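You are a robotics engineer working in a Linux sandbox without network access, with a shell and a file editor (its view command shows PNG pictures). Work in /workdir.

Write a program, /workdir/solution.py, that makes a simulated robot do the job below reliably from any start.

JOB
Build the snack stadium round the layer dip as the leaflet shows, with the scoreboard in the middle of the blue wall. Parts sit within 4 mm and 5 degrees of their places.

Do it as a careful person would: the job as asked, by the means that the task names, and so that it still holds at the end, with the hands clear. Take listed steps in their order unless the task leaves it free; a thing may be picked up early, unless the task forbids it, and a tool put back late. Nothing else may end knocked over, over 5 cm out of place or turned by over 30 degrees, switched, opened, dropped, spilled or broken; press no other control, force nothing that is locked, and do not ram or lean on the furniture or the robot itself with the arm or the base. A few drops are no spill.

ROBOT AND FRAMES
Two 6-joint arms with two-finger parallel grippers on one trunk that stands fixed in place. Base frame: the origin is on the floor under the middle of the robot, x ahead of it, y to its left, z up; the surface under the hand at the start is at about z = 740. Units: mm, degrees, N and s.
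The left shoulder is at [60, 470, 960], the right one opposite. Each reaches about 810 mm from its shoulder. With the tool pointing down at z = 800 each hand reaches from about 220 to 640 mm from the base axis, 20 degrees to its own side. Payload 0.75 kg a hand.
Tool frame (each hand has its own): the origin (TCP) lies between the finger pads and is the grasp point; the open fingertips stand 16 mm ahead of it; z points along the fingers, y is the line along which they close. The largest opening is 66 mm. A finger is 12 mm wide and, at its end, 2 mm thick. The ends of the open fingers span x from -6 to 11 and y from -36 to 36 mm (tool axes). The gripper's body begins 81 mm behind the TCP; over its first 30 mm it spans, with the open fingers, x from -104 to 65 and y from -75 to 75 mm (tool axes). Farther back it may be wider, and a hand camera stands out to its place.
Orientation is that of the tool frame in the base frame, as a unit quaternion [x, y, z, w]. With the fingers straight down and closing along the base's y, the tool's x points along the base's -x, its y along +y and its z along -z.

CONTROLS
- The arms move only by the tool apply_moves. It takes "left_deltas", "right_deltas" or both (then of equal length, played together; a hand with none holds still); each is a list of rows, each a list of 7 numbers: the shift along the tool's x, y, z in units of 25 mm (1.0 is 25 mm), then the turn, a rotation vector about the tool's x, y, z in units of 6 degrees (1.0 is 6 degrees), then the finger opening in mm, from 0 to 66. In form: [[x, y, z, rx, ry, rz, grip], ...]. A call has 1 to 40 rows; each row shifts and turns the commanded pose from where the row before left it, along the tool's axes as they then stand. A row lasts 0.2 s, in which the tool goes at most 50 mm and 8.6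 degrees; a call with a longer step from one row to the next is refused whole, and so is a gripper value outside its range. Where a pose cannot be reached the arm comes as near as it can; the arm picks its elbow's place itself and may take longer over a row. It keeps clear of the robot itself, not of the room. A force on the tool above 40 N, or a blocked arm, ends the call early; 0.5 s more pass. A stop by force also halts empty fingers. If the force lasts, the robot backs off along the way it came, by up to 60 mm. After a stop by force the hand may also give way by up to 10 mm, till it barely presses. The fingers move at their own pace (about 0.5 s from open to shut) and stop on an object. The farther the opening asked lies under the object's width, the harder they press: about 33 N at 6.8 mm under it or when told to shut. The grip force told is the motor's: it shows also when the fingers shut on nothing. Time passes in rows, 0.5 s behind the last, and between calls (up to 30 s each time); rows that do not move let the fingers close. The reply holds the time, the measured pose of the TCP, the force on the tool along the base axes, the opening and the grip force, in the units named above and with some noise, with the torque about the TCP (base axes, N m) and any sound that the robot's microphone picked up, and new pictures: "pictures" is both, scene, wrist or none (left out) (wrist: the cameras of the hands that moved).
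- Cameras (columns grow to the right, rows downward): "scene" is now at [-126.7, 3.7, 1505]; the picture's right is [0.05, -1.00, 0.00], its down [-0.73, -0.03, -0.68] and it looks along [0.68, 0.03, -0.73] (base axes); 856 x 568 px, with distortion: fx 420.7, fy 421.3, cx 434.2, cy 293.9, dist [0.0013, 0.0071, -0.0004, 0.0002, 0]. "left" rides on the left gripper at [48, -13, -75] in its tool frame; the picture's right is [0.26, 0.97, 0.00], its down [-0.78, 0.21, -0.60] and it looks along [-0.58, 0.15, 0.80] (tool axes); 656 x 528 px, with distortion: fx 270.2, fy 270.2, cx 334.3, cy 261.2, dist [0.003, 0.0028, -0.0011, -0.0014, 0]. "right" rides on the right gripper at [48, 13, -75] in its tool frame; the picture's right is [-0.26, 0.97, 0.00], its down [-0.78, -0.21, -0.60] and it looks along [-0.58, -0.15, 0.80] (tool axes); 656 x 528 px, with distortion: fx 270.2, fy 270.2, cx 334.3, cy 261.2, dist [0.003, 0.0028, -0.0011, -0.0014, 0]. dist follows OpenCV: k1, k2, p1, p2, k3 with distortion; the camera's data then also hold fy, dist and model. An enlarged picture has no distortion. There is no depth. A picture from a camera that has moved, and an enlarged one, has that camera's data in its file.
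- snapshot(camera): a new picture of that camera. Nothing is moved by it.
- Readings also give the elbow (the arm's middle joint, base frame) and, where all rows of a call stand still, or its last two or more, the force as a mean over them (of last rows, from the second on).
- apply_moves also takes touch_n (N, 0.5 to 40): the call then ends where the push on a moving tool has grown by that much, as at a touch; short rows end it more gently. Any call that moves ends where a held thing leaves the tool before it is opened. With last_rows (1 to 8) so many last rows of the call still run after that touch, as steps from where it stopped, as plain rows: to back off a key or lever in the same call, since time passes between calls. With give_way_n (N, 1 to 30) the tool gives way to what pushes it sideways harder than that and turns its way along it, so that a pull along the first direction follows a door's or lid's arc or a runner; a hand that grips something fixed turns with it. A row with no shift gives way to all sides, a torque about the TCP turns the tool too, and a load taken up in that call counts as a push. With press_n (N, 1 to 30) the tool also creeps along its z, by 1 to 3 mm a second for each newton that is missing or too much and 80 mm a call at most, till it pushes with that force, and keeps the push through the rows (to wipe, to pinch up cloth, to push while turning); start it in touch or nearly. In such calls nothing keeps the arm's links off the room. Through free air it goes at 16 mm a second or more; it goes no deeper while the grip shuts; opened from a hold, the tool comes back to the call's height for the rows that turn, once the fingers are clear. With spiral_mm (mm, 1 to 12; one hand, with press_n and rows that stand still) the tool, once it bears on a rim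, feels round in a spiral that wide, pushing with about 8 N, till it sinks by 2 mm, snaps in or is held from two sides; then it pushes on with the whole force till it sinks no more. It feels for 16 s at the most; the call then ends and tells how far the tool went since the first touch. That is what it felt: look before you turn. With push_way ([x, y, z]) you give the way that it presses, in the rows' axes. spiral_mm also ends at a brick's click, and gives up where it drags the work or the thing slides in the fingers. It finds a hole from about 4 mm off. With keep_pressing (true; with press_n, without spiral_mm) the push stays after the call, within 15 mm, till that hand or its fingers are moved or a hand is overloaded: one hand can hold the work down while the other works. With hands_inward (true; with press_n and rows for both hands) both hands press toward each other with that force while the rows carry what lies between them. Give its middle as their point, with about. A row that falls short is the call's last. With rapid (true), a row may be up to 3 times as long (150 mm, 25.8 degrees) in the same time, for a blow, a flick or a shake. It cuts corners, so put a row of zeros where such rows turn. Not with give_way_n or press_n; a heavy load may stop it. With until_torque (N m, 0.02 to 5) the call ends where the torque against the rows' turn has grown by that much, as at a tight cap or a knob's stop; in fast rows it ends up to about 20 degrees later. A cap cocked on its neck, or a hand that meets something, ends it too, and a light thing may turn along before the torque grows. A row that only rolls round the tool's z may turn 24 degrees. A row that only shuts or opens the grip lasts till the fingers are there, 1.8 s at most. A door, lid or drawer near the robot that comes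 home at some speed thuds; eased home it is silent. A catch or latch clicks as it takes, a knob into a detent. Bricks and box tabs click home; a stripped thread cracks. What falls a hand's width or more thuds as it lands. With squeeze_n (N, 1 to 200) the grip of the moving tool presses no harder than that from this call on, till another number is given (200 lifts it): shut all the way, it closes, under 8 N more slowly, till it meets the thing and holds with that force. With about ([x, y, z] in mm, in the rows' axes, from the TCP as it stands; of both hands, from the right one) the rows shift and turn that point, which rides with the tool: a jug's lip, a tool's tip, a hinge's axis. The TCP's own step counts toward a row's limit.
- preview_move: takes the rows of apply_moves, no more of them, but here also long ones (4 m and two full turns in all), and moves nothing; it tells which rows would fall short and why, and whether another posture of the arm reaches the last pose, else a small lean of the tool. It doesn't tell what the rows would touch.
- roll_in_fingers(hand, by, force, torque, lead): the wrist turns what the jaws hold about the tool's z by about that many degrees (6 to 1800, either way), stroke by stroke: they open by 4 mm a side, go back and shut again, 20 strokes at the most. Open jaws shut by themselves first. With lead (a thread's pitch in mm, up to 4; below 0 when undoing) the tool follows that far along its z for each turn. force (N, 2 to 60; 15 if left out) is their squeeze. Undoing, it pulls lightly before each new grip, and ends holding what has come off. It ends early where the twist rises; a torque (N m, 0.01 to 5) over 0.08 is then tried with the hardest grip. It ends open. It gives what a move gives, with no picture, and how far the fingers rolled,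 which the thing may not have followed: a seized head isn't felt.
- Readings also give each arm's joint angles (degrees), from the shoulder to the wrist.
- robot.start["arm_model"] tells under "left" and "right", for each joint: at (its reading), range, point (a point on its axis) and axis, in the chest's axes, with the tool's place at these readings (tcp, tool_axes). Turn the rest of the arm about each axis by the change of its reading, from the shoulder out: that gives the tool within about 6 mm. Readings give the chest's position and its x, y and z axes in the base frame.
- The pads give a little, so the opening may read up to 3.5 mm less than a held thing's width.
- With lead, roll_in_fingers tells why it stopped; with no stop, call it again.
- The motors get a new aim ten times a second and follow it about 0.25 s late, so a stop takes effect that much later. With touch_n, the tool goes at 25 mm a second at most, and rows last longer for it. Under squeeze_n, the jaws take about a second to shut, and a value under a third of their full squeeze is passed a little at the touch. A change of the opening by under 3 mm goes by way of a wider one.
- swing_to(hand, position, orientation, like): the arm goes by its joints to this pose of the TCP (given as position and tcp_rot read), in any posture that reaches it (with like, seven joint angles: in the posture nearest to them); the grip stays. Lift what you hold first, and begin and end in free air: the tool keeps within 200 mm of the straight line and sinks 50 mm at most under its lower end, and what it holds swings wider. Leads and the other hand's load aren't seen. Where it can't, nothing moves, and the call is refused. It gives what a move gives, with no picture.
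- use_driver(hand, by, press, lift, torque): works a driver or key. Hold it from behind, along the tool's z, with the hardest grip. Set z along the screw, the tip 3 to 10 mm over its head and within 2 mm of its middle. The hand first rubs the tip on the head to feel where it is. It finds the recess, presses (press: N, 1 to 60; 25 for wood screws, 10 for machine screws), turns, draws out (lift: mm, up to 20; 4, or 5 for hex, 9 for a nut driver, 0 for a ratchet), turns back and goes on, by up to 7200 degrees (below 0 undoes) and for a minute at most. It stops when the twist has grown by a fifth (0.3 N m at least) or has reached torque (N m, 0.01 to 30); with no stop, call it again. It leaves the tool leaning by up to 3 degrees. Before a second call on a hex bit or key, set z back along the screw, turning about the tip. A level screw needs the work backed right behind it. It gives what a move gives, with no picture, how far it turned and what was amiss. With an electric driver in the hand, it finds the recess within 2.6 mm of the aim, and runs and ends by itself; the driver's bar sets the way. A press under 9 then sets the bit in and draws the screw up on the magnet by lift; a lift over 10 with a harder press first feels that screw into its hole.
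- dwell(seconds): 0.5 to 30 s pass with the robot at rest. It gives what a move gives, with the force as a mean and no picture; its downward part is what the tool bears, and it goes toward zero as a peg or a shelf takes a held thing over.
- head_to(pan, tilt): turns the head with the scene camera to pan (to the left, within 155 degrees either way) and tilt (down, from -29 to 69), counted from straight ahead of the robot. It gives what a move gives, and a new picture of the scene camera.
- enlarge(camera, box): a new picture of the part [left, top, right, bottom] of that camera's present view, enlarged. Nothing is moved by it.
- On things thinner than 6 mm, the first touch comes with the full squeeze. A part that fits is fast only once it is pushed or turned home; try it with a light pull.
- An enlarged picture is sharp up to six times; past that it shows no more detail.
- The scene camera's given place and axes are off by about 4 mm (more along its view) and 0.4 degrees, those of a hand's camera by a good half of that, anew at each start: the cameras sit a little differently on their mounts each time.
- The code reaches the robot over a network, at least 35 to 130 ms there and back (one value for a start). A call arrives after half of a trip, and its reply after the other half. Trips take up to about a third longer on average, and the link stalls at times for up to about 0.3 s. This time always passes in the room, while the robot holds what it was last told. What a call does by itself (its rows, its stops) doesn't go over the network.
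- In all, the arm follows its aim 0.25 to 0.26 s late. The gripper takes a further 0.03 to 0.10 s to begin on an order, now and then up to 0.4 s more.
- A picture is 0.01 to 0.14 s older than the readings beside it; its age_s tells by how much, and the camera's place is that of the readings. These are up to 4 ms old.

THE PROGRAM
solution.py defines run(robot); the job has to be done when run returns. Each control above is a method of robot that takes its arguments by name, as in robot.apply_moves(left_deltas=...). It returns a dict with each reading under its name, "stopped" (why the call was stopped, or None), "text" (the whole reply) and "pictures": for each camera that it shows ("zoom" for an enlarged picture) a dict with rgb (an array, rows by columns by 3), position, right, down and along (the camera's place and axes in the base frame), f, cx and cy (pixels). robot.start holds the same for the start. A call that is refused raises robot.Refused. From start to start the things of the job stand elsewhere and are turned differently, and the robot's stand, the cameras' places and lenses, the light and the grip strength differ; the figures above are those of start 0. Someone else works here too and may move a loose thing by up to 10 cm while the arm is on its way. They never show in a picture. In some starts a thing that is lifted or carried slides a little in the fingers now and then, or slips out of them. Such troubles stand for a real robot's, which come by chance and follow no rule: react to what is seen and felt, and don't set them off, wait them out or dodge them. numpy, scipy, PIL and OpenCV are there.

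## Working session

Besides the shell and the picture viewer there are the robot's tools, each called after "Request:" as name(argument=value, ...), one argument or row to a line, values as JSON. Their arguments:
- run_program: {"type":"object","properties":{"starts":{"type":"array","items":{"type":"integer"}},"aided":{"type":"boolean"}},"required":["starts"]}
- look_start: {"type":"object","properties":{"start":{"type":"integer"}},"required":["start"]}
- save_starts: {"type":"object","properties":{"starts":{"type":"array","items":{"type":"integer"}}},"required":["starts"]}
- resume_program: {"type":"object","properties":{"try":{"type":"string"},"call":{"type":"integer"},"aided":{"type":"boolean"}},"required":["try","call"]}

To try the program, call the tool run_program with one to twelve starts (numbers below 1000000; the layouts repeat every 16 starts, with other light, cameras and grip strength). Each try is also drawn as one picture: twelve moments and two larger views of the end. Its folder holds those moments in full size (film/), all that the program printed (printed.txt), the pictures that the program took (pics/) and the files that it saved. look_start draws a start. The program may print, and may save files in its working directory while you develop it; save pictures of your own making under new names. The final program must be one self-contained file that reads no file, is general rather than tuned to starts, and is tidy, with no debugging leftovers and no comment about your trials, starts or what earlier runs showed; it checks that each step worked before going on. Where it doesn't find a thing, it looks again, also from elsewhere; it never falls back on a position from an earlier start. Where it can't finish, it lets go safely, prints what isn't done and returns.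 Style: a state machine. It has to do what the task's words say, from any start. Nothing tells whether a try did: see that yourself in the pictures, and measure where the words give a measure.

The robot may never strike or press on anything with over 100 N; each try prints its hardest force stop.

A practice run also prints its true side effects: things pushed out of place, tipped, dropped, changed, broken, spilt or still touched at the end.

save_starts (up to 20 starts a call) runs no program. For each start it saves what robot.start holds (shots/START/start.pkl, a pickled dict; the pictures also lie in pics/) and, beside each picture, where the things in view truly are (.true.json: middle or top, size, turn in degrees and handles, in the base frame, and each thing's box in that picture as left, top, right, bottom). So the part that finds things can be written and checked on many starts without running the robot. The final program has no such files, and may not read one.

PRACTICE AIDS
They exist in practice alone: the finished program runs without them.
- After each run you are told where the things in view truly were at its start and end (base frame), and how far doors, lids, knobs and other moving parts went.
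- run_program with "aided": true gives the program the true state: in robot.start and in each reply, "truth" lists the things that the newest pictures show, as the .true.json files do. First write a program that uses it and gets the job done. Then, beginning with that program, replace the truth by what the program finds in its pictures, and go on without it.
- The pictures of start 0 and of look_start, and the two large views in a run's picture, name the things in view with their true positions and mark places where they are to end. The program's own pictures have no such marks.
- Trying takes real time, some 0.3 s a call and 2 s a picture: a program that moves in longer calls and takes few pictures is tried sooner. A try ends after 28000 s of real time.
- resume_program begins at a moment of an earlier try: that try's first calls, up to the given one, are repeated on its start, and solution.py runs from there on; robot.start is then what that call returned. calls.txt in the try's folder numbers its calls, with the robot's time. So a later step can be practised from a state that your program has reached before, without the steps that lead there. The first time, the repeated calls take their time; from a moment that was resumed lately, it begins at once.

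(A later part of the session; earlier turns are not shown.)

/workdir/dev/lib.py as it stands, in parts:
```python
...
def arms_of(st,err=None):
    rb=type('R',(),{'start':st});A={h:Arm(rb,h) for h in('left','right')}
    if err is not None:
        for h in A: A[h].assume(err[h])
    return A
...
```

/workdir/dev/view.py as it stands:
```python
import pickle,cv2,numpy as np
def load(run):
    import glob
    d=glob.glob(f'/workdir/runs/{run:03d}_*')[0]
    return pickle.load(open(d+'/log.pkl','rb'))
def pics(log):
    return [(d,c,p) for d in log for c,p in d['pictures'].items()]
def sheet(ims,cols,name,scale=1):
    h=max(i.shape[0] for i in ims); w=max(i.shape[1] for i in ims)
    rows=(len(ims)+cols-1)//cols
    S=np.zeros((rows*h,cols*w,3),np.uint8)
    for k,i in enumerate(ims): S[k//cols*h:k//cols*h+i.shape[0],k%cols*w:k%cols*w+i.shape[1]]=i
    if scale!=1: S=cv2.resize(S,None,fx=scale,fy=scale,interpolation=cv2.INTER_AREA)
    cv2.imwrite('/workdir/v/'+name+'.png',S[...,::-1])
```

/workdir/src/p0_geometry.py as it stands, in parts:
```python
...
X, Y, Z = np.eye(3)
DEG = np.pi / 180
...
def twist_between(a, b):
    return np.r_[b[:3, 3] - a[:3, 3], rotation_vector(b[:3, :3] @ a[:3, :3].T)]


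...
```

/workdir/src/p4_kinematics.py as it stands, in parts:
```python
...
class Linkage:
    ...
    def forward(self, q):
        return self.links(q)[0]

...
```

```bash
cd /workdir; cat dev/lib.py dev/xlib.py dev/e7.py dev/mk.sh; cat dev/b11.py dev/b12.py
```

```text
import glob,pickle,sys,time,json
for _f in sorted(glob.glob('/workdir/src/p*.py')):
    exec(compile(open(_f).read(),_f,'exec'))
from view import load,pics,sheet
np.set_printoptions(precision=2,suppress=True,linewidth=200)
def draw(pic,sights,scale=1,crop=None):
    im=cv2.resize(pic.rgb,None,fx=scale,fy=scale,interpolation=cv2.INTER_CUBIC)
    hid=cv2.resize((pic.clear_to<1e4).astype(np.uint8),None,fx=scale,fy=scale,interpolation=cv2.INTER_NEAREST)
    cs,_=cv2.findContours((hid>0).astype(np.uint8),cv2.RETR_LIST,cv2.CHAIN_APPROX_SIMPLE); cv2.drawContours(im,cs,-1,(0,120,255),1)
    for s in sights:
        if s.picture is not pic or not s.count: continue
        sup=getattr(s,'support',np.zeros(s.count))
        if len(sup)!=s.count: sup=np.zeros(s.count)
        for p,w in zip(s.pixels,sup):
            q=((p+0.5)*scale-0.5)*16
            cv2.circle(im,(int(q[0]),int(q[1])),18,(0,255,0) if w>0.5 else (255,0,255),-1,cv2.LINE_AA,4)
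    if crop is not None: im=im[int(crop[1]*scale):int(crop[3]*scale),int(crop[0]*scale):int(crop[2]*scale)]
    return im
def faces(sights,solids=(),fixed=(),sig=1.0,verbose=True):
    """joint LSQ of face offsets and frames"""
    frames=list(dict.fromkeys(f for s in sights for f in s.frame.chain+s.picture.camera.chain if len(f.value)))
    keys={};rows=[];O=[];M=[];Js=[]
    for s in sights:
        s.lay_out([(a.boxes,f.world) for a,f in solids if f is not s.frame])
        if not s.count: continue
        o,m=s.find_edges(5,3);O.append(o);M.append(m);Js.append(s.jacobian(frames))
        sh=s.shape;R=s.frame.world[:3,:3]
        for i,g in zip(s.index,s.gradient):
            r={}
            g=g@R
            if sh.kind[i]==ROD:
                r[(sh.colour,'rod',float(sh.radius[i]))]=np.linalg.norm(g)
                for ax in range(3):
                    if abs(sh.along[i][ax])<0.5 and abs(sh.point[i][ax])>0.1:
                        r[(sh.colour,'rodpos'+'xyz'[ax],round(abs(float(sh.point[i][ax])),2))]=g[ax]*np.sign(sh.point[i][ax])
            else:
                for N in (sh.first[i],sh.second[i]):
                    ax=int(np.argmax(abs(N)));d=round(float(sh.point[i]@N+sh.radius[i]),2)
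                    k=(sh.colour,'xyz'[ax] if abs(N[ax])>0.999 else 'o',d)
                    r[k]=r.get(k,0)+g@N
            for k in r:
                if k[1:] not in fixed: keys.setdefault(k,len(keys))
            rows.append(r)
    F=np.zeros((len(rows),len(keys)))
    for i,r in enumerate(rows):
        for k,v in r.items():
            if k in keys: F[i,keys[k]]=v*sig
    J=np.vstack(Js);v0=np.concatenate([f.value for f in frames])
    O=np.vstack(O)+(J@v0)[:,None]
    v,C,sup=polish(np.hstack([J,F]),O,np.vstack(M),np.ones(len(J)),np.r_[v0,np.zeros(len(keys))])
    n=len(v0)
    if verbose:
        print('support',sup.mean())
        for k in sorted(keys): 
            i=keys[k]; print('  ',k,'->',round(k[2]+v[n+i]*sig,2),'+-',round(np.sqrt(C[n+i,n+i])*sig,2),'n',int((F[:,i]!=0).sum()))
    return v
def loadrun(n,s):
    d=f'/workdir/runs/{n:03d}_start{s}'
    return (*pickle.load(open(d+'/log.pkl','rb')),pickle.load(open(d+'/extra.pkl','rb')))
def arms_of(st,err=None):
    rb=type('R',(),{'start':st});A={h:Arm(rb,h) for h in('left','right')}
    if err is not None:
        for h in A: A[h].assume(err[h])
    return A
class Run:
    def __init__(s,n,k,err=None):
        s.st,s.log,s.ex=loadrun(n,k)
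        s.A=arms_of(s.st,pickle.load(open('/workdir/dev/err7.pkl','rb'))[k] if n==7 else s.ex['errors'])
        p=Picture(s.log[0]['pictures']['scene']);s.white=p.white;s.fix=s.ex['scene']@inverse(p.told)
    def pic(s,i,free=True):
        e=s.log[i];(c,d),=e['pictures'].items()
        if np.linalg.norm(np.array(d['position'])-s.ex['scene'][:3,3])<30:
            p=Picture(d,s.white);p.camera=Frame(s.ex['scene']@pose(turn=(inverse(s.ex['scene'])@s.fix@p.told)[:3,:3]),spread(0,.03) if free else None)
            for h,a in s.A.items(): p.hide([carry(a.pose_at(e['q'][h]),x) for x in finger_pieces(e['width'][h])+body_pieces(a.side)],3)
        else:
            a=s.A[e['hand']];p=Picture(d,a.white);t=a.pose_at(e['q'][a.hand])
            p.hand=Frame(t,spread(.7,.15) if free else None)
            told=a.linkage.forward(e['q'][a.hand])@a.mount
            p.camera=Frame(a.eye@pose(turn=(inverse(told)@p.told)[:3,:3] if c=='zoom' else None),None,p.hand)
            p.hide([carry(t,x) for x in finger_pieces(e['width'][a.hand])],3)
        return p
    def truth(s,i,name,near=None):
        T=[t for t in (s.log[i]['truth'] if i is not None else s.st['truth']) or [] if t['name']==name]
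        if near is not None: T.sort(key=lambda t:np.linalg.norm(np.array(t['centre'][:2])-near[:2]))
        t=T[0];return upright(*t['centre'][:2],t['centre'][2]-t['size'][2]/2,t['yaw'])
def around(pic,c,r,scale=3,sights=()):
    u,v=pic.pixels(c);return draw(pic,sights,scale,(max(u-r,0),max(v-r,0),u+r,v+r))
def run4(i,free=True):
    global _r4
    if '_r4' not in globals():
        st,log=load(4);_r4=(pics(log),arms_of(st,pickle.load(open('/workdir/dev/err7.pkl','rb'))[0]))
    P,A=_r4;d,c,p=P[i];e=d if c!='zoom' else P[i-1][0];a=A['left'];q=a.linkage.read(e,'left')
    pic=Picture(p,a.white);told=a.linkage.forward(q)@a.mount;t=a.pose_at(q)
    pic.hand=Frame(t,spread(.7,.15) if free else None)
    pic.camera=Frame(a.eye@pose(turn=(inverse(told)@pic.told)[:3,:3] if c=='zoom' else None),None,pic.hand)
    pic.hide([carry(t,x) for x in finger_pieces(66)],3);return pic
def hues(sights):
    out={}
    for s in sights:
        if not s.count: continue
        c=s.picture.sample((s.pixels-2.5*s.normal)[None])[0];l=np.log(c+8)
        for k,v in zip(s.shape.paint[s.index],np.c_[l[:,0]-l[:,1],l[:,2]-l[:,1],c.max(1)/170]): out.setdefault(list(COLOURS)[k],[]).append(v)
    for k,v in out.items(): print('  hue',k,len(v),*np.percentile(v,(10,50,90),axis=0).T)
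import pickle,traceback
np.set_printoptions(precision=2,suppress=True,linewidth=200)
D6=np.array([1,1,1,57.3,57.3,57.3])
def drawn(pic,sights):
    im=pic.rgb.copy()
    for s in sights:
        if s.picture is pic and s.count:
            sup=getattr(s,'support',np.zeros(s.count))
            for p,w in zip(s.pixels,sup): cv2.circle(im,(int(p[0]*16),int(p[1]*16)),14,(0,255,0) if w>0.5 else (255,0,255),-1,cv2.LINE_AA,4)
    return im
class X_:
    def __init__(s,robot):
        s.robot=robot;s.W=W=World(robot);s.L,s.R=W.arms;s.n=0;s.lag=[];s.looks=[]
        for a in W.arms:
            def wrap(a=a,old=a.send):
                def send(aims,**o):
                    q0=a.q.copy();r=old(aims,**o);s.lag.append((a.hand,np.array(aims),q0,a.q.copy(),a.load,a.reply['time'],a.reply[a.hand+'_wrist_force'],r));return r
                a.send=send
            wrap()
    def park(s,a): return a.linkage.solve(pose((330,640*a.side,1100),tool_turn(0)))
    def ang(s,a,t):
        q=a.angles_for(t);assert np.isfinite(q).all(),('unreachable',t[:3,3]);return q
    def high(s,a,t):
        t=t.copy();t[2,3]=max(t[2,3],990)
        for i in range(60):
            q=a.angles_for(t)
            if np.isfinite(q).all() and q[2]>35*DEG: return q
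            t[:2,3]+=unit(a.linkage.shoulder[:2]-t[:2,3])*8
    def go(s,a,t): a.swing([s.high(a,a.world),s.high(a,t),s.ang(a,t)])
    def home(s,a): a.swing([s.high(a,a.world),s.park(a)])
    def grip(s,a,w): a.grip=w;a.send([a.aim]*3)
    def setup(s,hands):
        W=s.W
        for a in W.arms: a.sync(s.park(a))
        r=s.robot.snapshot(camera='scene');s.P=P={};W.overview=Picture(r['pictures']['scene'])
        for t in r['truth']:
            n=t['name'];c=n.split()[0];T=upright(*t['centre'][:2],t['centre'][2]-t['size'][2]/2,t['yaw'])
            if 'base' in n: sh=base_shape();T[2,3]=740
            elif 'dish' in n: sh=dish_shape()
            elif 'tray' in n: sh=tray_shape(c,t['size'][0]/2);T[2,3]=740
            elif 'wall' in n: sh=wall_shape(c,t['size'][0]/2);T[2,3]=746
            elif 'corner' in n: sh=post_shape()
            elif 'goal' in n: sh=goal_shape();T[2,3]=745
            else: sh=pennant_shape();T=T@pose((-21.5,0,0));T[2,3]=744
            if ('dish' in n or 'tray' in n or 'goal' in n) and abs(wrapped(yaw_of(T)+90))>90: T=T@upright(yaw=180)
            if 'corner' in n: T=T@upright(yaw=-90*round(yaw_of(T)/90))
            p=Part(n,sh,T);W.parts.append(p);P.setdefault(n,[]).append(p)
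        s.base=B=P['stadium base'][0]
        sp=W.scene_picture(B.corners);sp.camera=Frame(sp.told,spread(5,.5));fit([Sight(sp,B.shape,Frame(B.world),most=900)],[(p.shape,Frame(p.world)) for p in W.parts[1:] if p is not B],rounds=4)
        W.overview.camera=Frame(sp.camera.local);base=B.world
        for a in hands:
            views=[];aim=carry(base,(-a.side*60,0,21));az=np.degrees(np.arctan2(*(aim-a.linkage.shoulder)[1::-1]))
            for hd,tilt,dist,u in ((0,0,200,120),(60,15,190,90),(-60,20,190,90),(0,35,220,0),(-115*a.side,-10,170,120),(90*a.side,0,170,140)):
                Rm=tool_turn(az+hd,tilt);lk=Rm@unit(np.array([-.2,0,1]));p=carry(base,(-a.side*u,-20,21))-lk*dist
                for i in range(40):
                    q=a.linkage.solve(pose(p,Rm))
                    if np.isfinite(q).all() and q[2]>35*DEG: break
                    p[:2]+=unit(a.linkage.shoulder[:2]-p[:2])*8
                a.swing([q]);pic=W.hand_picture(a);pic.camera=Frame(a.world@a.eye,spread(7,2.5))
                sg=Sight(pic,B.shape,Frame(base),most=400);fit([sg],rounds=4)
                if sg.agreement>.75: views.append((a.q.copy(),pic.camera.local,pic.camera.covariance))
            print('cal',a.hand,a.calibrate(views));a.swing([s.park(a)])
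    def look(s,tag,a,part,doubt,extra={},scene=True,anchors=None,focus=None):
        W=s.W;ps=[W.hand_picture(a)];truth=a.reply.get('truth')
        if scene: ps.append(W.scene_picture(part.corners if focus is None else focus))
        p0=part.place;h0=a.world
        r=W.look(ps,{a:HAND_DOUBT,part:doubt,**extra},[s.base] if anchors is None else anchors)
        ims=[drawn(p,W.sights) for p in ps];im=np.hstack([i[:528] for i in ims]);s.n+=1
        cv2.imwrite(f'L{s.n:03d}_{tag.replace(" ","_")}.jpg',im[...,::-1],[1,92])
        s.looks.append(dict(tag=tag,q={b.hand:b.q for b in W.arms},stand={b.hand:b.stand for b in W.arms},width={b.hand:b.width for b in W.arms},parts=[(p.name,p.world) for p in W.parts],truth=truth,pics=[(p.rgb,p.focal,p.centre,p.lens,p.camera.world,p.white) for p in ps]))
        print(f' L{s.n} {tag} t{a.reply["time"]:.0f} w{a.width}',[(round(v,2),n) for v,n in r.values()],'dpart',twist_between(p0,part.place)*D6,'dhand',twist_between(h0,a.world)[:3])
    def pick(s,a,p,G,opening,lift=60,doubt=spread((3,3,.3),(.3,.3,3))):
        a.assume(a.errors);a.grip=opening;s.go(a,shifted(p.world@G,Z*55));s.look('hover',a,p,doubt)
        g=p.world@G;a.line(shifted(g,Z*25));a.settle(shifted(g,Z*25),tolerance=.8,tries=2);a.line(g,.15)
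        s.grip(a,0);p.move_to(a);p.place=pose((p.place[0,3],inverse(G)[1,3],p.place[2,3]),p.place[:3,:3])
        a.line(shifted(a.world,Z*lift),.2);s.look('lifted',a,p,spread(2,2))
    def err(s,p,goal): return twist_between(np.eye(4),inverse(goal)@p.world)*D6
    def spiral(s,a,press,width):
        way=(a.world[:3,:3].T@-Z).tolist();q0=a.q.copy();t0=a.reply['time']
        a.note(s.robot.apply_moves(**{a.hand+'_deltas':[[0,0,0,0,0,0,a.grip]]*3},press_n=press,spiral_mm=width,push_way=way,pictures='none'))
        txt=a.reply['text'];print('   spiral',round(a.reply['time']-t0,1),'s',a.reply['stopped'],[l for l in txt.split('\n') if not l.startswith(('left_','right_','time','chest','head','truth'))][:4] if 1 else '','F',a.reply[a.hand+'_wrist_force'],'moved',twist_between(a.pose_at(q0),a.world)*D6)
        h=a.world;a.sync(a.q+a.band(a.q).mean(0));print('   sync moved',twist_between(h,a.world)*D6)
    def trials(s,a,p,goal,depth,offs,press=10,width=4,anchors=None,extra={},up=50,focus=None):
        a.assume(a.errors)
        for k,off in enumerate(offs):
            tgt=lambda h:goal()@upright(*off[:2],depth+h,*off[2:])@inverse(p.place)
            if k==0: s.go(a,tgt(up))
            a.line(tgt(12));s.look('high',a,p,spread(1.5,1.5),extra,anchors=anchors,focus=focus)
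            a.line(tgt(3),.1);print('  trial',off,'err',s.err(p,goal()))
            s.spiral(a,press,width);print('   kin err',s.err(p,goal()));s.look('after',a,p,spread(2,3),extra,anchors=anchors,focus=focus);e=s.err(p,goal());print('   RESULT',e)
            if k==len(offs)-1 and e[2]<depth/2: return True
            a.line(shifted(a.world,Z*(depth-e[2]+12)),.15)
        return False
    def leave(s,a,p,opening,on,up=60):
        p.move_to(on);s.grip(a,opening);a.line(shifted(a.world,Z*up));s.look('left',a,p,spread(1.5,1.5))
    def save(s): pickle.dump(dict(lag=s.lag,looks=s.looks,errors={a.hand:a.errors for a in s.W.arms},start=s.robot.start,extra=getattr(s,'extra',None)),open('log.pkl','wb'))
def run(robot):
    s=X_(robot);L,R=s.L,s.R;out=[];s.extra=out
    def rec(tag,a): out.append((tag,a.hand,a.aim.copy(),a.q.copy(),a.reply['time']))
    def main():
        c=robot.start['head pan, tilt'];st={2.7:0,14.3:1,-7.3:2,-0.7:3,3.5:5,1.2:12,1.7:6,5.0:7}[c[0]]
        poses={L:pose((480,120,940),tool_turn(-60,20)),R:pose((470,-200,940),tool_turn(60,35))}
        for a in poses: a.sync(s.park(a))
        a=L if st in(0,2,5,12) else R;s.go(a,poses[a]);rng=np.random.default_rng(st)
        if st in(0,1):
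            for step,n in ((.04,35),(-.04,65),(.04,65)):
                for i in range(n): a.sync(a.aim+step*DEG*np.array([.5,1,.7,.7,.7,.7]));rec('ramp',a)
        if st in(2,3):
            q0=a.aim.copy()
            for i in range(70):
                a.sync(q0+rng.uniform(-1,1,6)*DEG*np.array([.5,1.5,1,.8,.8,.8]));rec('step',a)
                for k in range(1 if i%5 else 4): a.note(robot.dwell(seconds=.5));rec('dwell',a)
        if st in(5,6):
            def call(tag,rows,n,**o):
                for i in range(n):
                    a.note(robot.apply_moves(**{a.hand+'_deltas':rows},pictures='none',**o));rec(tag,a)
            z=[0,0,0,0,0,0,66]
            call('zero',[z],12);call('tiny',[[1e-6,0,0,0,0,0,66]],25);call('zero',[z],5);call('back',[[.01,0,0,0,0,0,66],[-.01,0,0,0,0,0,66]],25)
            call('shift',[[.008,0,0,0,0,0,66]],30);call('touch',[[.008,0,0,0,0,0,66]],25,touch_n=30);call('trail',[[.008,0,0,0,0,0,66],z,z],25)
    try: main()
    except Exception: print(traceback.format_exc())
    s.save()
#!/bin/bash
cd /workdir; cat src/p*.py "$@" > solution.py
from lib import *
d=pickle.load(open('/workdir/runs/008_start5/log.pkl','rb'));E=d['extra']/DEG
ims=[]
for a in range(2):
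    for j in range(6):
        im=np.full((330,330,3),255,np.uint8);x=E[:,a,0,j];y=E[:,a,1,j];x0=(x.max()+x.min())/2;y0=(y.max()+y.min())/2;k=300/np.ptp(x)
        for i,(u,v) in enumerate(zip(x,y)):
            c=(200,0,0) if i<45 else (0,0,200) if i<130 else (0,160,0) if i<215 else (0,0,0)
            cv2.circle(im,(int(165+(u-x0)*k),int(165-(v-y0)*k)),1,c,-1)
        cv2.putText(im,f'{a} j{j} span {np.ptp(x):.1f}',(5,20),0,.6,(0,0,0));ims.append(im)
sheet(ims,6,'a')
for j in range(6): print(j,np.round(np.diff(E[45:130,0,1,j])*100).astype(int)[25:])
from lib import *
d=pickle.load(open('/workdir/runs/008_start5/log.pkl','rb'));E=d['extra'];A=arms_of(d['start'])
for i,h in enumerate(A):
    k=A[h].linkage;print(h,E[0,i,1]/DEG)
    dq=(np.diff(E[:215,i,1],axis=0)-np.diff(E[:215,i,0],axis=0))/DEG
    print(' std',dq.std(0));print(np.corrcoef(dq.T))
    print(' autocorr',[np.array([np.corrcoef(dq[l:,j],dq[:-l,j])[0,1] for j in range(6)]) for l in (1,2,3)])
    e=np.array([twist_between(k.forward(a),k.forward(q))*[1,1,1,57.3,57.3,57.3] for a,q in E[:215,i]]);print(' cart diff std',np.diff(e,axis=0).std(0))
    J=k.jacobian(E[100,i,1]);print(' indep',np.sqrt((J**2)@(dq.std(0)*DEG)**2)*[1,1,1,57.3,57.3,57.3])
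    print(np.c_[(E[130:165,i,1]-E[130:165,i,0])/DEG,e[130:165]])
```

```bash
cd /workdir/dev; cat > b13.py <<'EOF'
from lib import *
ims=[]
for st in (0,1):
    d=pickle.load(open(f'/workdir/runs/009_start{st}/log.pkl','rb'));E=np.array([[e[2],e[3]] for e in d['extra']])/DEG
    print(len(E), np.diff([e[4] for e in d['extra']]).mean())
    for j in range(6):
        im=np.full((330,330,3),255,np.uint8);x=E[:,0,j];y=E[:,1,j];x0=(x.max()+x.min())/2;y0=(y.max()+y.min())/2;k=300/np.ptp(x)
        for i,(u,v) in enumerate(zip(x,y)):
            c=(200,0,0) if i<35 else (0,0,200) if i<100 else (0,160,0)
            cv2.circle(im,(int(165+(u-x0)*k),int(165-(v-y0)*k)),1,c,-1)
        cv2.putText(im,f'{st} j{j} span {np.ptp(x):.1f}',(5,20),0,.6,(0,0,0));ims.append(im)
        print(j,np.round((E[35:100,1,j]-E[35:100,0,j])*100).astype(int)[25:])
sheet(ims,6,'a')
for st in (5,6):
    d=pickle.load(open(f'/workdir/runs/009_start{st}/log.pkl','rb'));A=arms_of(d['start']);X=d['extra'];k=A[X[0][1]].linkage
    T=[k.forward(e[3]) for e in X]
    for tag in ('zero','tiny','back','shift','touch','trail'):
        D=np.array([twist_between(T[i-1],T[i])*[1,1,1,57.3,57.3,57.3] for i in range(1,len(X)) if X[i][0]==tag])
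        print(st,tag,len(D),'mean',D.mean(0),'std',D.std(0))
EOF
python3 b13.py; cat /workdir/runs/009_start0/printed.txt | head -20
```

```text
165 0.7676829268292682
0 [ 7  8 11 12 11 13 -7 -5 -4 -1 -1  3  6  7  9 10  5  6 10 12 11 12 10  7  9 11  8 10 13 14 15 12  8 10 12 14 14 13 12 12]
1 [150 152 157 160 163 165 166 171 174 175 178 176 180 182 184 184 187 188 194 196 194 197 200 199 203 207 206 194 196 196 199 201 202 202 207 208 212 214 216 191]
2 [63 65 63 59 43 43 44 43 44 47 49 55 57 59 61 63 63 63 64 65 68 65 64 46 44 43 47 48 51 55 56 57 52 56 53 49 46 47 45 45]
3 [ 0  2  2  4 10 15 47 -1 15 14 27 30 16 19 22 24 22 24 27 30 32 39 41 43 38 41 45 14 15 19 22 24 30 29 32 37 38 41 46 -6]
4 [11 14 18 19 39 52 27 31 12 13 17 28 -8 -8 -4  1 14 20 18 21 24 29 28 35 38 40 40  6  9 11 11 14 31 31 37 40 43 46 48 31]
5 [ 25  28  31  33  30  20 -37 -14 -11  -7  -7  -4   0   2   5   7  11  10  13  16  21  23  27  20  21  24  19  13   0  -4  -1  -7 -26 -23 -20 -12 -10 -14 -19  -8]
165 0.7518292682926828
0 [ 9  9 13 15 18 19  4  6  5  6  7 11 13 14 15 17 19 21 21 24 25 15 15 19 20 23 14 12 13 15  4  8  6  7  9 12 14  5  3  6]
1 [123 125 131 132 133 136 141 145 146 147 153 155 158 160 161 163 165 165 169 173 175 178 180 163 166 168 170 171 173 174 177 178 166 166 166 167 169 170 163 165]
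2 [62 63 62 63 66 66 68 67 55 58 40 47 47 50 51 54 56 59 58 55 56 57 52 55 57 58 58 57 59 60 57 47 47 46 49 51 55 57 58 59]
3 [-26 -22 -18 -22 -24   0  -1   4   7  10  13 -62 -60 -69 -68 -65 -60 -58 -53 -50 -50 -48 -44 -33 -30 -27 -23 -20 -18 -13 -13  -9   2  -1   0  -9 -16 -11  -8 -16]
4 [22 27 25 29 28  2  6  8 28 31 55  8 14 15  5  7  8 13 20 19 24 23 36 -1  2  6  7 20 25 28 43 53 27 20 23 22 27 26 11 16]
5 [-10  -8  24  30  39 -16 -18 -12  -8  -6  -5  53  51  75  64  67  61  64  50  51  52  55  47   1   4   8  10  13   4  10  10  15 -44 -17 -17  -6  10 -28 -16  -7]
5 zero 16 mean [-0.02  0.03 -0.15  0.01  0.01  0.  ] std [0.05 0.07 0.11 0.01 0.02 0.01]
5 tiny 25 mean [ 0.01  0.03 -0.08  0.    0.01  0.  ] std [0.06 0.05 0.08 0.01 0.01 0.01]
5 back 25 mean [ 0.02 -0.02 -0.04  0.    0.   -0.  ] std [0.11 0.07 0.24 0.02 0.02 0.02]
5 shift 30 mean [-0.12  0.12 -0.26  0.01  0.02 -0.  ] std [0.29 0.24 0.56 0.04 0.05 0.02]
5 touch 25 mean [-0.07  0.23 -0.16  0.01  0.01  0.  ] std [0.35 0.31 0.45 0.03 0.05 0.02]
5 trail 25 mean [-0.09  0.16 -0.04 -0.    0.   -0.  ] std [0.29 0.29 0.42 0.04 0.04 0.02]
6 zero 16 mean [-0.05 -0.02 -0.15 -0.01  0.01  0.  ] std [0.07 0.03 0.12 0.01 0.02 0.01]
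6 tiny 25 mean [-0.03  0.01 -0.08 -0.    0.01 -0.  ] std [0.05 0.04 0.08 0.01 0.01 0.01]
6 back 25 mean [-0.01  0.02 -0.03 -0.    0.    0.01] std [0.09 0.06 0.06 0.01 0.02 0.02]
6 shift 30 mean [-0.12 -0.09 -0.19 -0.    0.01  0.  ] std [0.19 0.14 0.29 0.03 0.03 0.04]
6 touch 25 mean [-0.1  -0.13 -0.13 -0.01  0.01  0.  ] std [0.27 0.19 0.28 0.03 0.04 0.04]
6 trail 25 mean [-0.03 -0.16 -0.07  0.01 -0.01 -0.  ] std [0.35 0.34 0.3  0.04 0.06 0.07]
```

View /workdir/v/a.png

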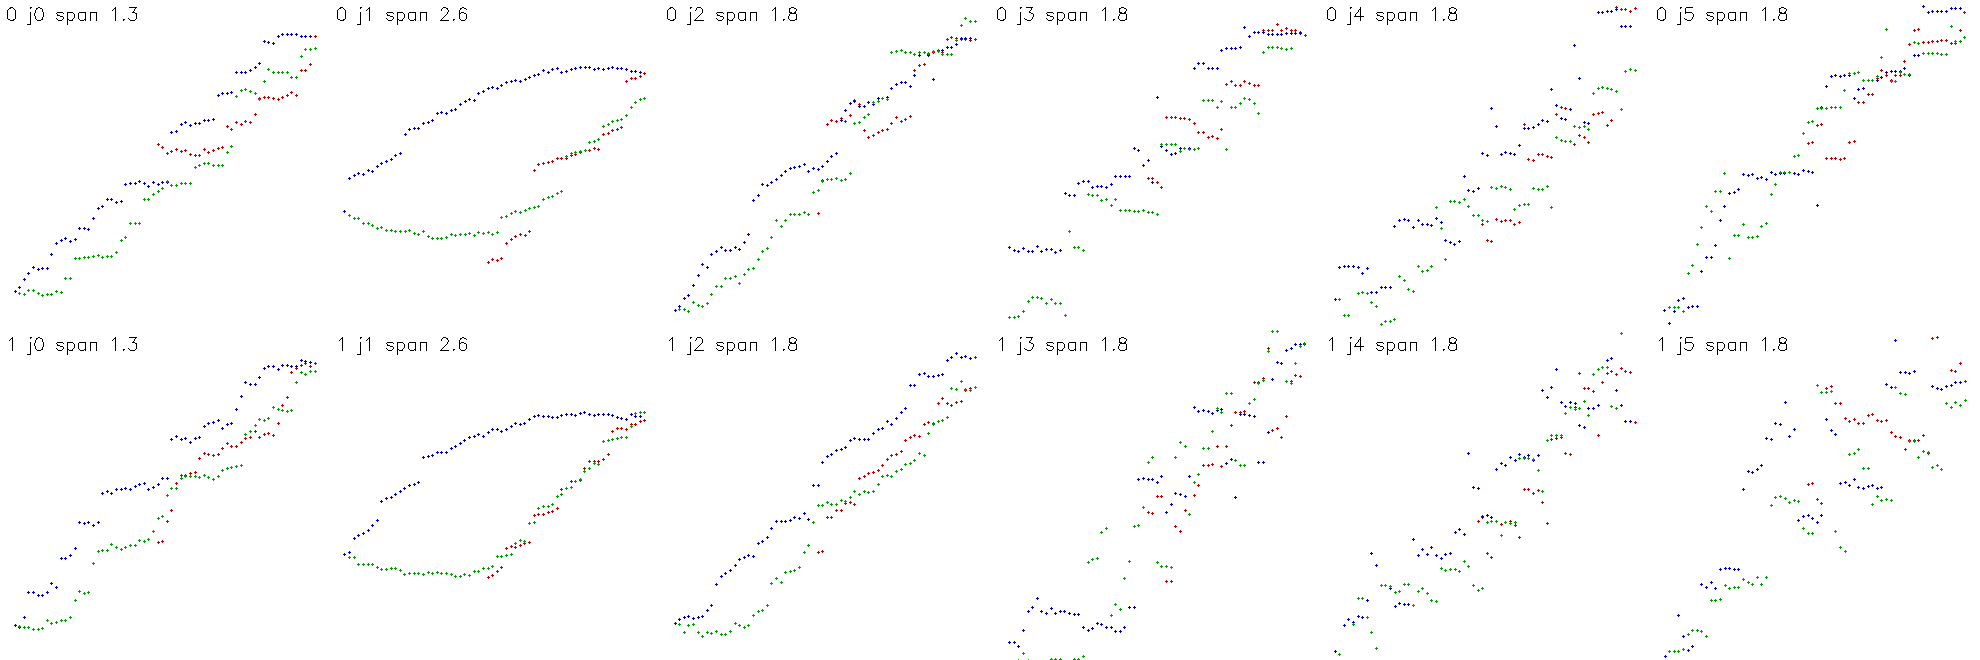

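```bash
cd /workdir/dev; cat > b14.py <<'EOF'
from lib import *
ims=[]
for st in (5,6):
    d=pickle.load(open(f'/workdir/runs/009_start{st}/log.pkl','rb'));A=arms_of(d['start']);X=d['extra'];k=A[X[0][1]].linkage
    Q=np.array([e[3] for e in X])/DEG;Q-=Q[0]
    for j in range(6):
        im=np.full((330,330,3),255,np.uint8)
        for i,v in enumerate(Q[:,j]):
            c=dict(zero=(0,0,0),tiny=(200,0,0),back=(0,0,200),shift=(0,160,0),touch=(200,0,200),trail=(0,160,160))[X[i][0]]
            cv2.circle(im,(10+i*2,int(165-(v-Q[:,j].mean())*100)),1,c,-1)
        cv2.putText(im,f'{st} j{j}',(5,20),0,.6,(0,0,0));ims.append(im)
for st in (0,1):
    d=pickle.load(open(f'/workdir/runs/009_start{st}/log.pkl','rb'));A=arms_of(d['start']);X=d['extra'];k=A[X[0][1]].linkage
    e=np.array([twist_between(k.forward(a[2]),k.forward(a[3]))*[1,1,1,57.3,57.3,57.3] for a in X])
    print(np.diff(e,axis=0).std(0), np.median(np.abs(np.diff(e,axis=0)),axis=0))
    for j in range(6):
        im=np.full((330,330,3),255,np.uint8)
        for i,v in enumerate(e[:,j]-e[:,j].mean()): cv2.circle(im,(i*2,int(165-v*(12 if j<3 else 100))),1,(0,0,0),-1)
        cv2.putText(im,f'{st} cart{j}',(5,20),0,.6,(0,0,0));ims.append(im)
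sheet(ims,6,'a')
EOF
python3 b14.py
```

```text
[0.42 0.48 0.73 0.15 0.14 0.07] [0.12 0.34 0.41 0.07 0.04 0.02]
[0.47 0.34 0.58 0.11 0.17 0.1 ] [0.27 0.14 0.39 0.03 0.1  0.04]
```

View /workdir/v/a.png

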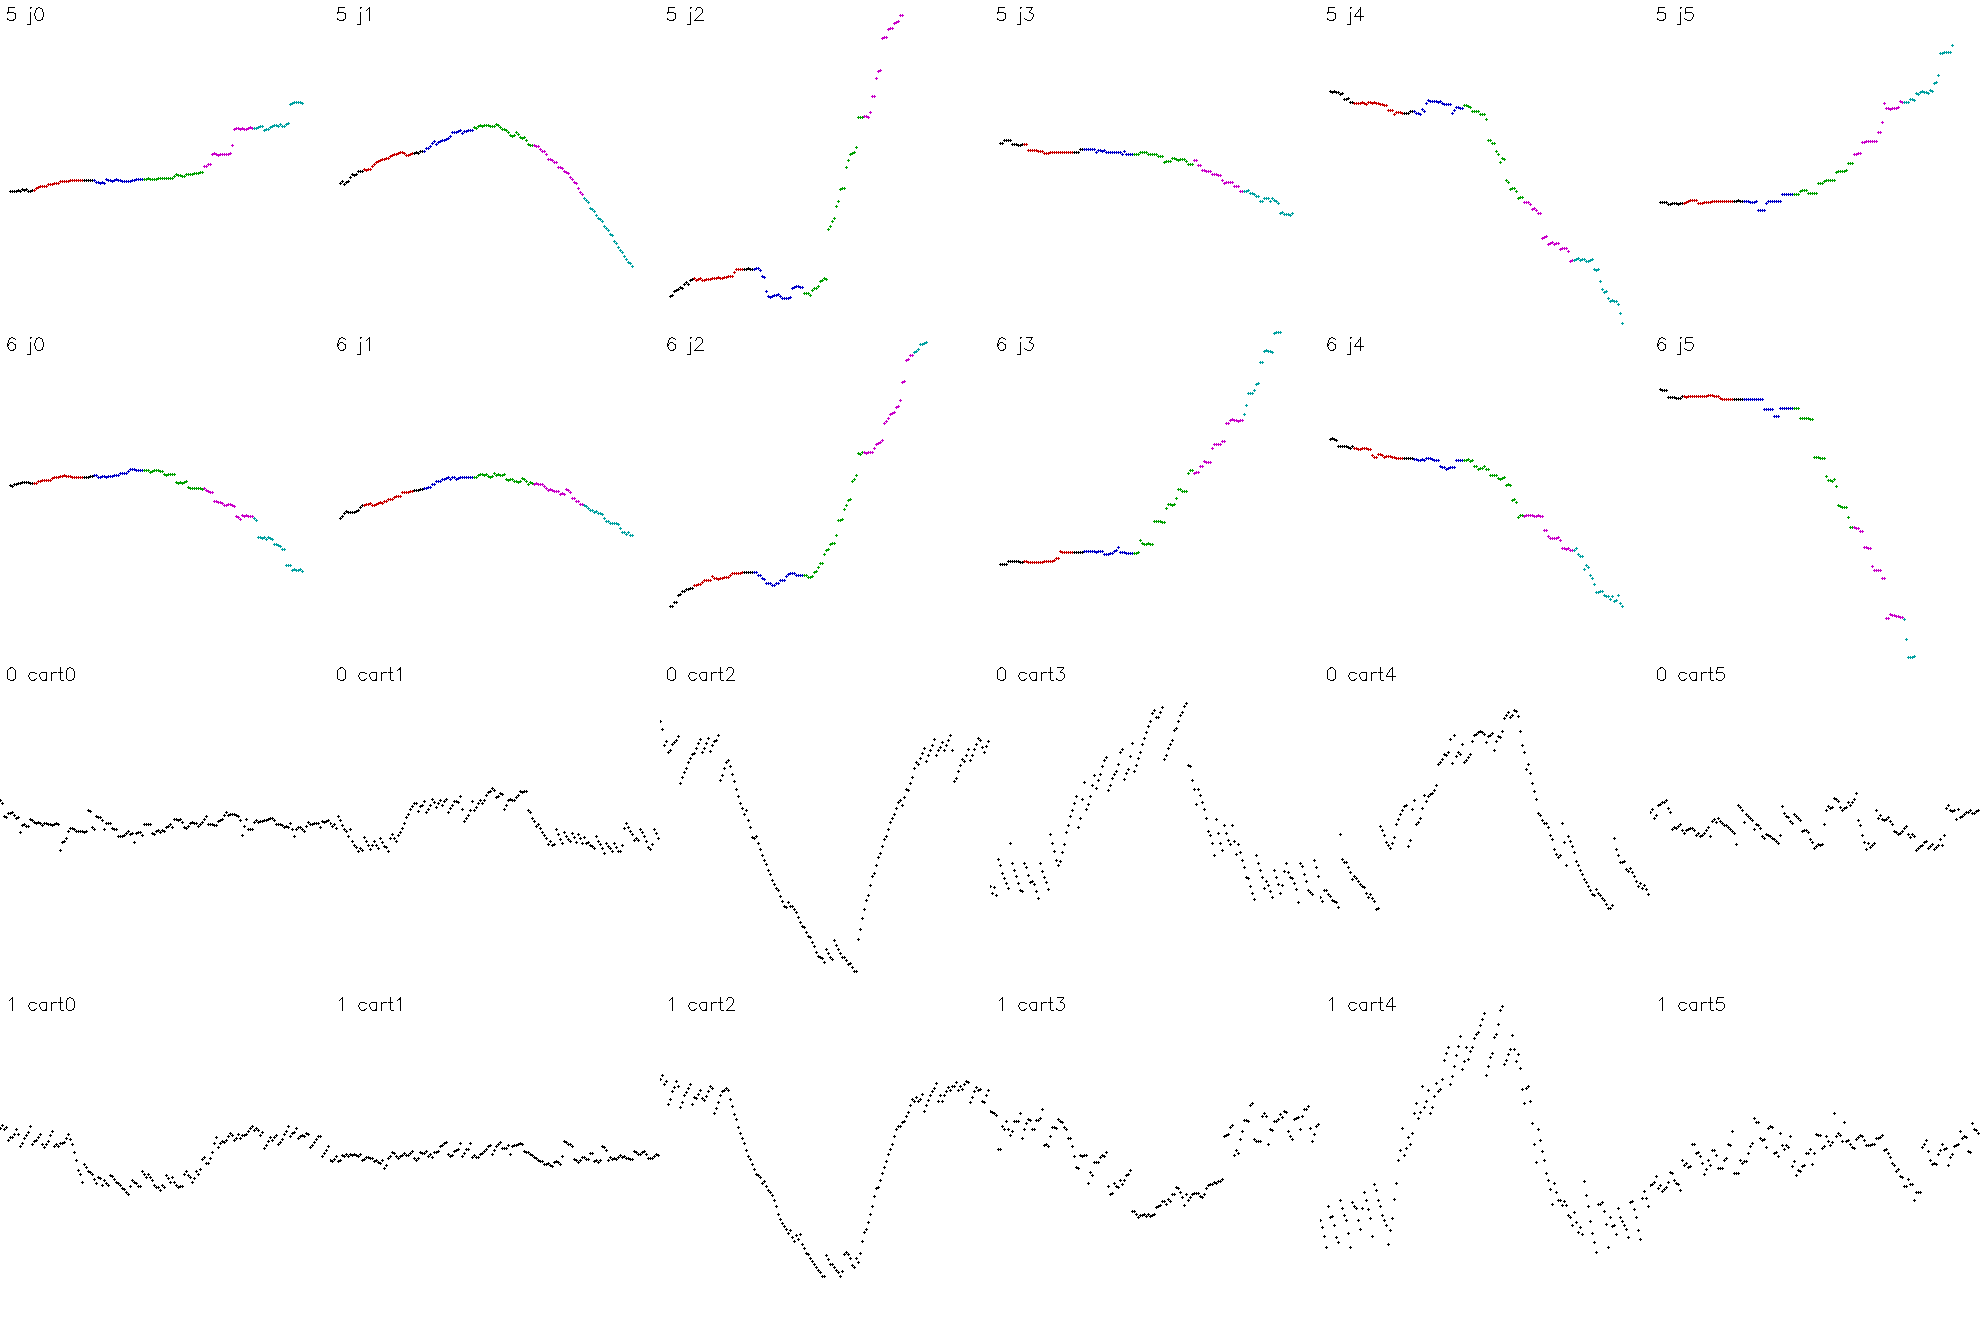

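```bash
cd /workdir; cat dev/e6.py; for s in 0 1 2 3 7 12; do echo "== $s"; ls runs/008_start$s | tr '\n' ' '; echo; done; cut -c1-260 runs/008_start0/printed.txt | head -60
```

```text
def run(robot):
    s=X_(robot);L,R=s.L,s.R
    key=[tuple(int(round(v)) for v in t['centre'][:2]) for t in robot.start['truth'] if t['name']=='stadium base']
    k2=[round(t['centre'][0]) for t in robot.start['truth'] if t['name']=='red stadium wall'];print(key,k2)
    def nearest(n,at): return min(s.P[n],key=lambda p:np.linalg.norm(p.world[:2,3]-at))
    def main():
        c=robot.start['head pan, tilt'];st={2.7:0,14.3:1,-7.3:2,-0.7:3,3.5:5,1.2:12,1.7:6,5.0:7}[c[0]]
        s.setup([R] if st in(3,2) else [L]);B=s.base;at=lambda *a:(lambda:B.world@upright(*a))
        if st==5:
            poses={L:pose((480,120,900),tool_turn(-60,20)),R:pose((470,-200,900),tool_turn(60,35))};out=[]
            for a in poses: s.go(a,poses[a])
            for step,n in ((.04,45),(-.04,85),(.04,85),(-.1,30),(.1,30)):
                for i in range(n):
                    rows={}
                    for a in poses:
                        new=a.aim+step*DEG*np.array([.5,1,.7,.7,.7,.7]);rows[a.hand+'_deltas']=a.rows([new]);a.aim=new
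                    r=robot.apply_moves(**rows,pictures='none')
                    for a in poses: a.note(r)
                    out.append([(a.aim.copy(),a.q.copy()) for a in poses])
            s.extra=np.array(out)
        if st==12:
            p=nearest('corner post',(416,530));s.pick(L,p,pose((0,0,42),tool_turn(0,20)),46)
            if s.trials(L,p,at(-163,-120,9,90),12,[(1.5,0),(0,1.5),(-1.5,0),(0,-1.5),(2,2),(0,0)],up=90): s.leave(L,p,40,B)
        if st==0:
            p=Part('board',board_shape(),upright(698.6,118.5,740,113.3-180));s.W.parts.append(p)
            s.pick(L,p,pose((-25,0,38),tool_turn(0,58)),40,lift=40);w=s.P['red stadium wall'][0]
            s.go(L,shifted(w.world@upright(0,0,51)@inverse(p.place),Z*50))
            ex={w:spread((2,2,.3),(1,.1,1))}
            if s.trials(L,p,lambda:w.world@upright(0,0,50.5),14,[(0,0),(0,1.5),(0,-1.5),(0,0,2),(0,0)],extra=ex,anchors=[]): s.leave(L,p,34,None)
        if st==7:
            p=s.P['goal post'][0];s.pick(L,p,pose((0,0,72),tool_turn(90,25)),30)
            if s.trials(L,p,at(-90,0,9),12,[(1.5,0),(0,1.5),(-1.5,0),(0,-1.5),(2,2),(0,0)]): s.leave(L,p,24,B)
        if st==3:
            p=s.P['red snack tray'][0];s.pick(R,p,pose((20,0,30),tool_turn(180,25)),62)
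            if s.trials(R,p,at(0,-84,9),12,[(2,0),(0,2),(-2,0),(0,-2),(0,0,1.2),(0,0)]): s.leave(R,p,56,B)
        if st==2:
            p=s.P['layer dip dish'][0];s.pick(R,p,pose((72.5,0,52),tool_turn(90,20)),26)
            if s.trials(R,p,at(0,0,9),12,[(2,0),(0,2),(-2,0),(0,-2),(0,0,1.5),(0,0)]): s.leave(R,p,20,B)
        if st in(1,6):
            a=nearest('corner post',(444,347) if st==1 else (352,408));b=nearest('corner post',(640,429) if st==1 else (384,599))
            s.pick(L,b,pose((0,0,45),tool_turn(0,25)),46,lift=100)
            assert s.trials(L,b,at(-163,120,9,0 if 0 else 90),12,[(0,0)],up=90) or s.trials(L,b,at(-163,120,9,90),12,[(0,0)]);s.leave(L,b,40,B)
            s.pick(L,a,pose((0,0,45),tool_turn(0,20)),44,lift=100)
            assert s.trials(L,a,at(-163,-120,9,90),12,[(0,0)],up=90) or s.trials(L,a,at(-163,-120,9,90),12,[(0,0)]);s.leave(L,a,40,B)
            if st==1:
                w=min(s.P['white stadium wall'],key=lambda p:p.world[1,3]);s.pick(L,w,pose((0,0,52),tool_turn(0,15)),22,lift=120,doubt=spread((3,3,.3),(1,.2,1)))
                ex={a:spread((.4,.4,0),(0,0,1.5)),b:spread((.4,.4,0),(0,0,1.5))}
                if s.trials(L,w,at(-163,0,21+50,90),22,[(0,0),(0,1.8),(1.8,0),(-1.8,0),(0,0)],extra=ex,press=5,width=3): s.leave(L,w,20,B)
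            else:
                p=s.P['orange pennant'][0];s.pick(L,p,pose((0,0,45),tool_turn(90,40)),24,lift=60,doubt=spread((3,3,.3),(2,2,6)))
                ex={b:spread((.4,.4,0),(0,0,1.5))}
                if s.trials(L,p,lambda:b.world@upright(0,0,79-15,-90),15,[(0,0),(0,1.2),(1.2,0),(-1.2,0),(0,0)],extra=ex,press=6,width=3,up=40): s.leave(L,p,20,B,up=30)
    try: main()
    except Exception: print(traceback.format_exc())
    s.save()
== 0
L001_hover.jpg L002_lifted.jpg L003_high.jpg L004_after.jpg L005_high.jpg L006_after.jpg L007_high.jpg L008_after.jpg L009_high.jpg L010_after.jpg L011_high.jpg L012_after.jpg L013_left.jpg calls.txt film film.png log.pkl pics printed.txt solution.py 
== 1
L001_hover.jpg L002_lifted.jpg L003_high.jpg L004_after.jpg L005_left.jpg L006_hover.jpg L007_lifted.jpg L008_high.jpg L009_after.jpg L010_high.jpg L011_after.jpg calls.txt film film.png log.pkl pics printed.txt solution.py 
== 2
L001_hover.jpg L002_lifted.jpg L003_high.jpg L004_after.jpg L005_high.jpg L006_after.jpg L007_high.jpg L008_after.jpg L009_high.jpg L010_after.jpg L011_high.jpg L012_after.jpg L013_high.jpg L014_after.jpg L015_left.jpg calls.txt film film.png log.pkl pics printed.txt solution.py 
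== 3
L001_hover.jpg L002_lifted.jpg L003_high.jpg L004_after.jpg L005_high.jpg L006_after.jpg L007_high.jpg L008_after.jpg L009_high.jpg L010_after.jpg L011_high.jpg L012_after.jpg L013_high.jpg L014_after.jpg L015_left.jpg calls.txt film film.png log.pkl pics printed.txt solution.py 
== 7
L001_hover.jpg L002_lifted.jpg L003_high.jpg L004_after.jpg L005_high.jpg L006_after.jpg L007_high.jpg L008_after.jpg L009_high.jpg L010_after.jpg L011_high.jpg L012_after.jpg L013_high.jpg L014_after.jpg L015_left.jpg calls.txt film film.png log.pkl pics printed.txt solution.py 
== 12
L001_hover.jpg L002_lifted.jpg L003_high.jpg L004_after.jpg L005_high.jpg L006_after.jpg L007_high.jpg L008_after.jpg L009_high.jpg L010_after.jpg L011_high.jpg L012_after.jpg L013_high.jpg L014_after.jpg calls.txt film film.png log.pkl pics printed.txt solution.py 
[(480, -55)] [437]
cal left [2.3  1.62 1.28 0.97 1.57 1.74]
 L1 hover t52 w40.0 [(np.float64(0.92), 420), (np.float64(0.91), 416)] dpart [-0.09  0.33  1.02  0.22 -0.33 -0.1 ] dhand [ 0.1  -0.51 -0.53]
 L2 lifted t64 w0.0 [(np.float64(0.13), 495), (np.float64(0.84), 303)] dpart [-1.77 -0.31  1.68  0.19  0.36 -0.26] dhand [-0.29 -0.09  0.38]
 L3 high t75 w0.0 [(np.float64(0.03), 195), (np.float64(0.68), 190)] dpart [-0.33 -3.31  0.09 -2.61  0.25 -0.3 ] dhand [ 0.26 -0.53  0.61]
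  trial (0, 0) err [-3.98  2.65 12.58 -0.25  0.91  0.7 ]
   spiral 20.7 s None ['left hand out of reach, approached as far as the arm can: row 3 (row 3: joint 6 at its end (1 is at the shoulder); short by 0.0 mm and 0.0 degrees)', "left joints allow a turn about the tool's z of: [350.0, 0.0]", 'the left tool went si
   sync moved [ 0.63 -1.13  0.23 -0.41 -0.32 -0.22]
   kin err [ -3.28  -8.9  -50.54  -1.23  -0.62  -0.45]
 L4 after t100 w0.0 [(np.float64(0.34), 119), (np.float64(0.8), 160)] dpart [ 0.39  4.32  0.14 -1.54  1.26 -1.61] dhand [-0.01  0.65 -0.56]
   RESULT [ -2.53   1.57 -51.24  -0.47   0.17   1.65]
 L5 high t106 w0.0 [(np.float64(0.02), 210), (np.float64(0.86), 141)] dpart [ 0.01  0.1  -0.01  0.07 -0.01  0.03] dhand [ 0.05 -0.28 -0.05]
  trial (0, 1.5) err [-2.81  6.19  4.01  0.96  1.48  0.35]
   spiral 20.3 s None ['left hand out of reach, approached as far as the arm can: row 3 (row 3: joint 6 at its end (1 is at the shoulder); short by 0.0 mm and 0.0 degrees)', "left joints allow a turn about the tool's z of: [350.0, 0.0]", 'the left tool went si
   sync moved [ 0.24 -0.57  0.47  0.12 -0.05 -0.12]
   kin err [ -2.43   2.79 -50.72   0.01  -0.87  -0.73]
 L6 after t130 w0.0 [(np.float64(0.31), 232), (np.float64(0.91), 154)] dpart [-0.71  0.06 -1.08  3.47 -4.1   3.11] dhand [-0.04  0.16  0.14]
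   RESULT [ -4.19   2.45 -49.32   2.33  -4.79  -5.59]
 L7 high t136 w0.0 [(np.float64(0.03), 204), (np.float64(0.81), 169)] dpart [-0.05 -3.01  0.09 -1.2   0.07 -0.19] dhand [-0.03  0.27  0.09]
  trial (0, -1.5) err [-1.25  0.07  7.44  0.68  1.2  -0.26]
   spiral 8.1 s stopped in row 3 (left hand): it sank and bears again, or is held from two sides; the commanded pose is now the measured one ["left joints allow a turn about the tool's z of: [340.0, 0.0]", 'the left tool went since the first touch: [2.2, -6.5,
   sync moved [ 0.23 -0.28  0.05 -0.47 -0.11  0.13]
   kin err [  0.77 -11.15 -55.59  -0.01  -0.5   -1.43]
 L8 after t148 w0.0 [(np.float64(0.5), 117), (np.float64(0.6), 181)] dpart [-0.66  2.61 -1.   -1.65 -0.77 -7.08] dhand [-0.02 -0.34 -0.31]
   RESULT [  0.41  -7.68 -54.53  -6.5   -1.36   3.24]
 L9 high t155 w0.0 [(np.float64(0.07), 195), (np.float64(0.8), 153)] dpart [-0.08 -0.9   0.02 -3.04  0.36  3.7 ] dhand [ 0.03 -0.15 -0.03]
  trial (0, 0, 2) err [-0.5  -0.14 18.42 -0.09 -0.17  2.05]
   spiral 12.6 s None ["left joints allow a turn about the tool's z of: [340.0, 0.0]"] F [-1.9, 1.2, 3.6] moved [ -1.88  -6.72 -76.71  -0.47  -0.65  -0.92]
   sync moved [-0.27  0.14 -0.33 -0.05  0.12  0.09]
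   kin err [ -3.32 -10.03 -58.2   -0.7   -0.62   1.24]
 L10 after t172 w0.0 [(np.float64(0.46), 203), (np.float64(0.68), 128)] dpart [-2.63 -3.07 -2.83 -2.88  0.65  1.99] dhand [-0.42 -0.26  0.67]
   RESULT [ -5.82 -18.18 -54.32   3.95  -0.61   2.53]
 L11 high t178 w0.0 [(np.float64(0.06), 195), (np.float64(0.78), 208)] dpart [-0.02  1.07  0.04  0.22 -0.03  1.09] dhand [-0.  0.  0.]
  trial (0, 0) err [-2.32  0.42 11.59  0.27  0.73 -0.43]
   spiral 12.6 s None ['left hand out of reach, approached as far as the arm can: row 3 (row 3: joint 6 at its end (1 is at the shoulder); short by 0.0 mm and 0.0 degrees)', "left joints allow a turn about the tool's z of: [350.0, 0.0]"] F [-0.2, 1.2, 4.2] mov
   sync moved [-0.8  -1.56 -0.31  0.32  0.15 -0.24]
   kin err [ -7.25  -4.37 -34.8    0.75   1.11  -0.88]
 L12 after t194 w0.0 [(np.float64(0.46), 179), (np.float64(0.95), 240)] dpart [-2.82 -5.17 -1.28 -0.95  0.84  2.23] dhand [-0.33 -0.22 -0.14]
   RESULT [ -8.09 -10.23 -31.67   3.17   1.55  -1.38]
 L13 left t199 w34.1 [(np.float64(0.37), 273), (np.float64(0.86), 5)] dpart [ 1.27  0.63 -2.57  1.33 -1.18  1.35] dhand [ 1.13 -1.44 -0.19]
```

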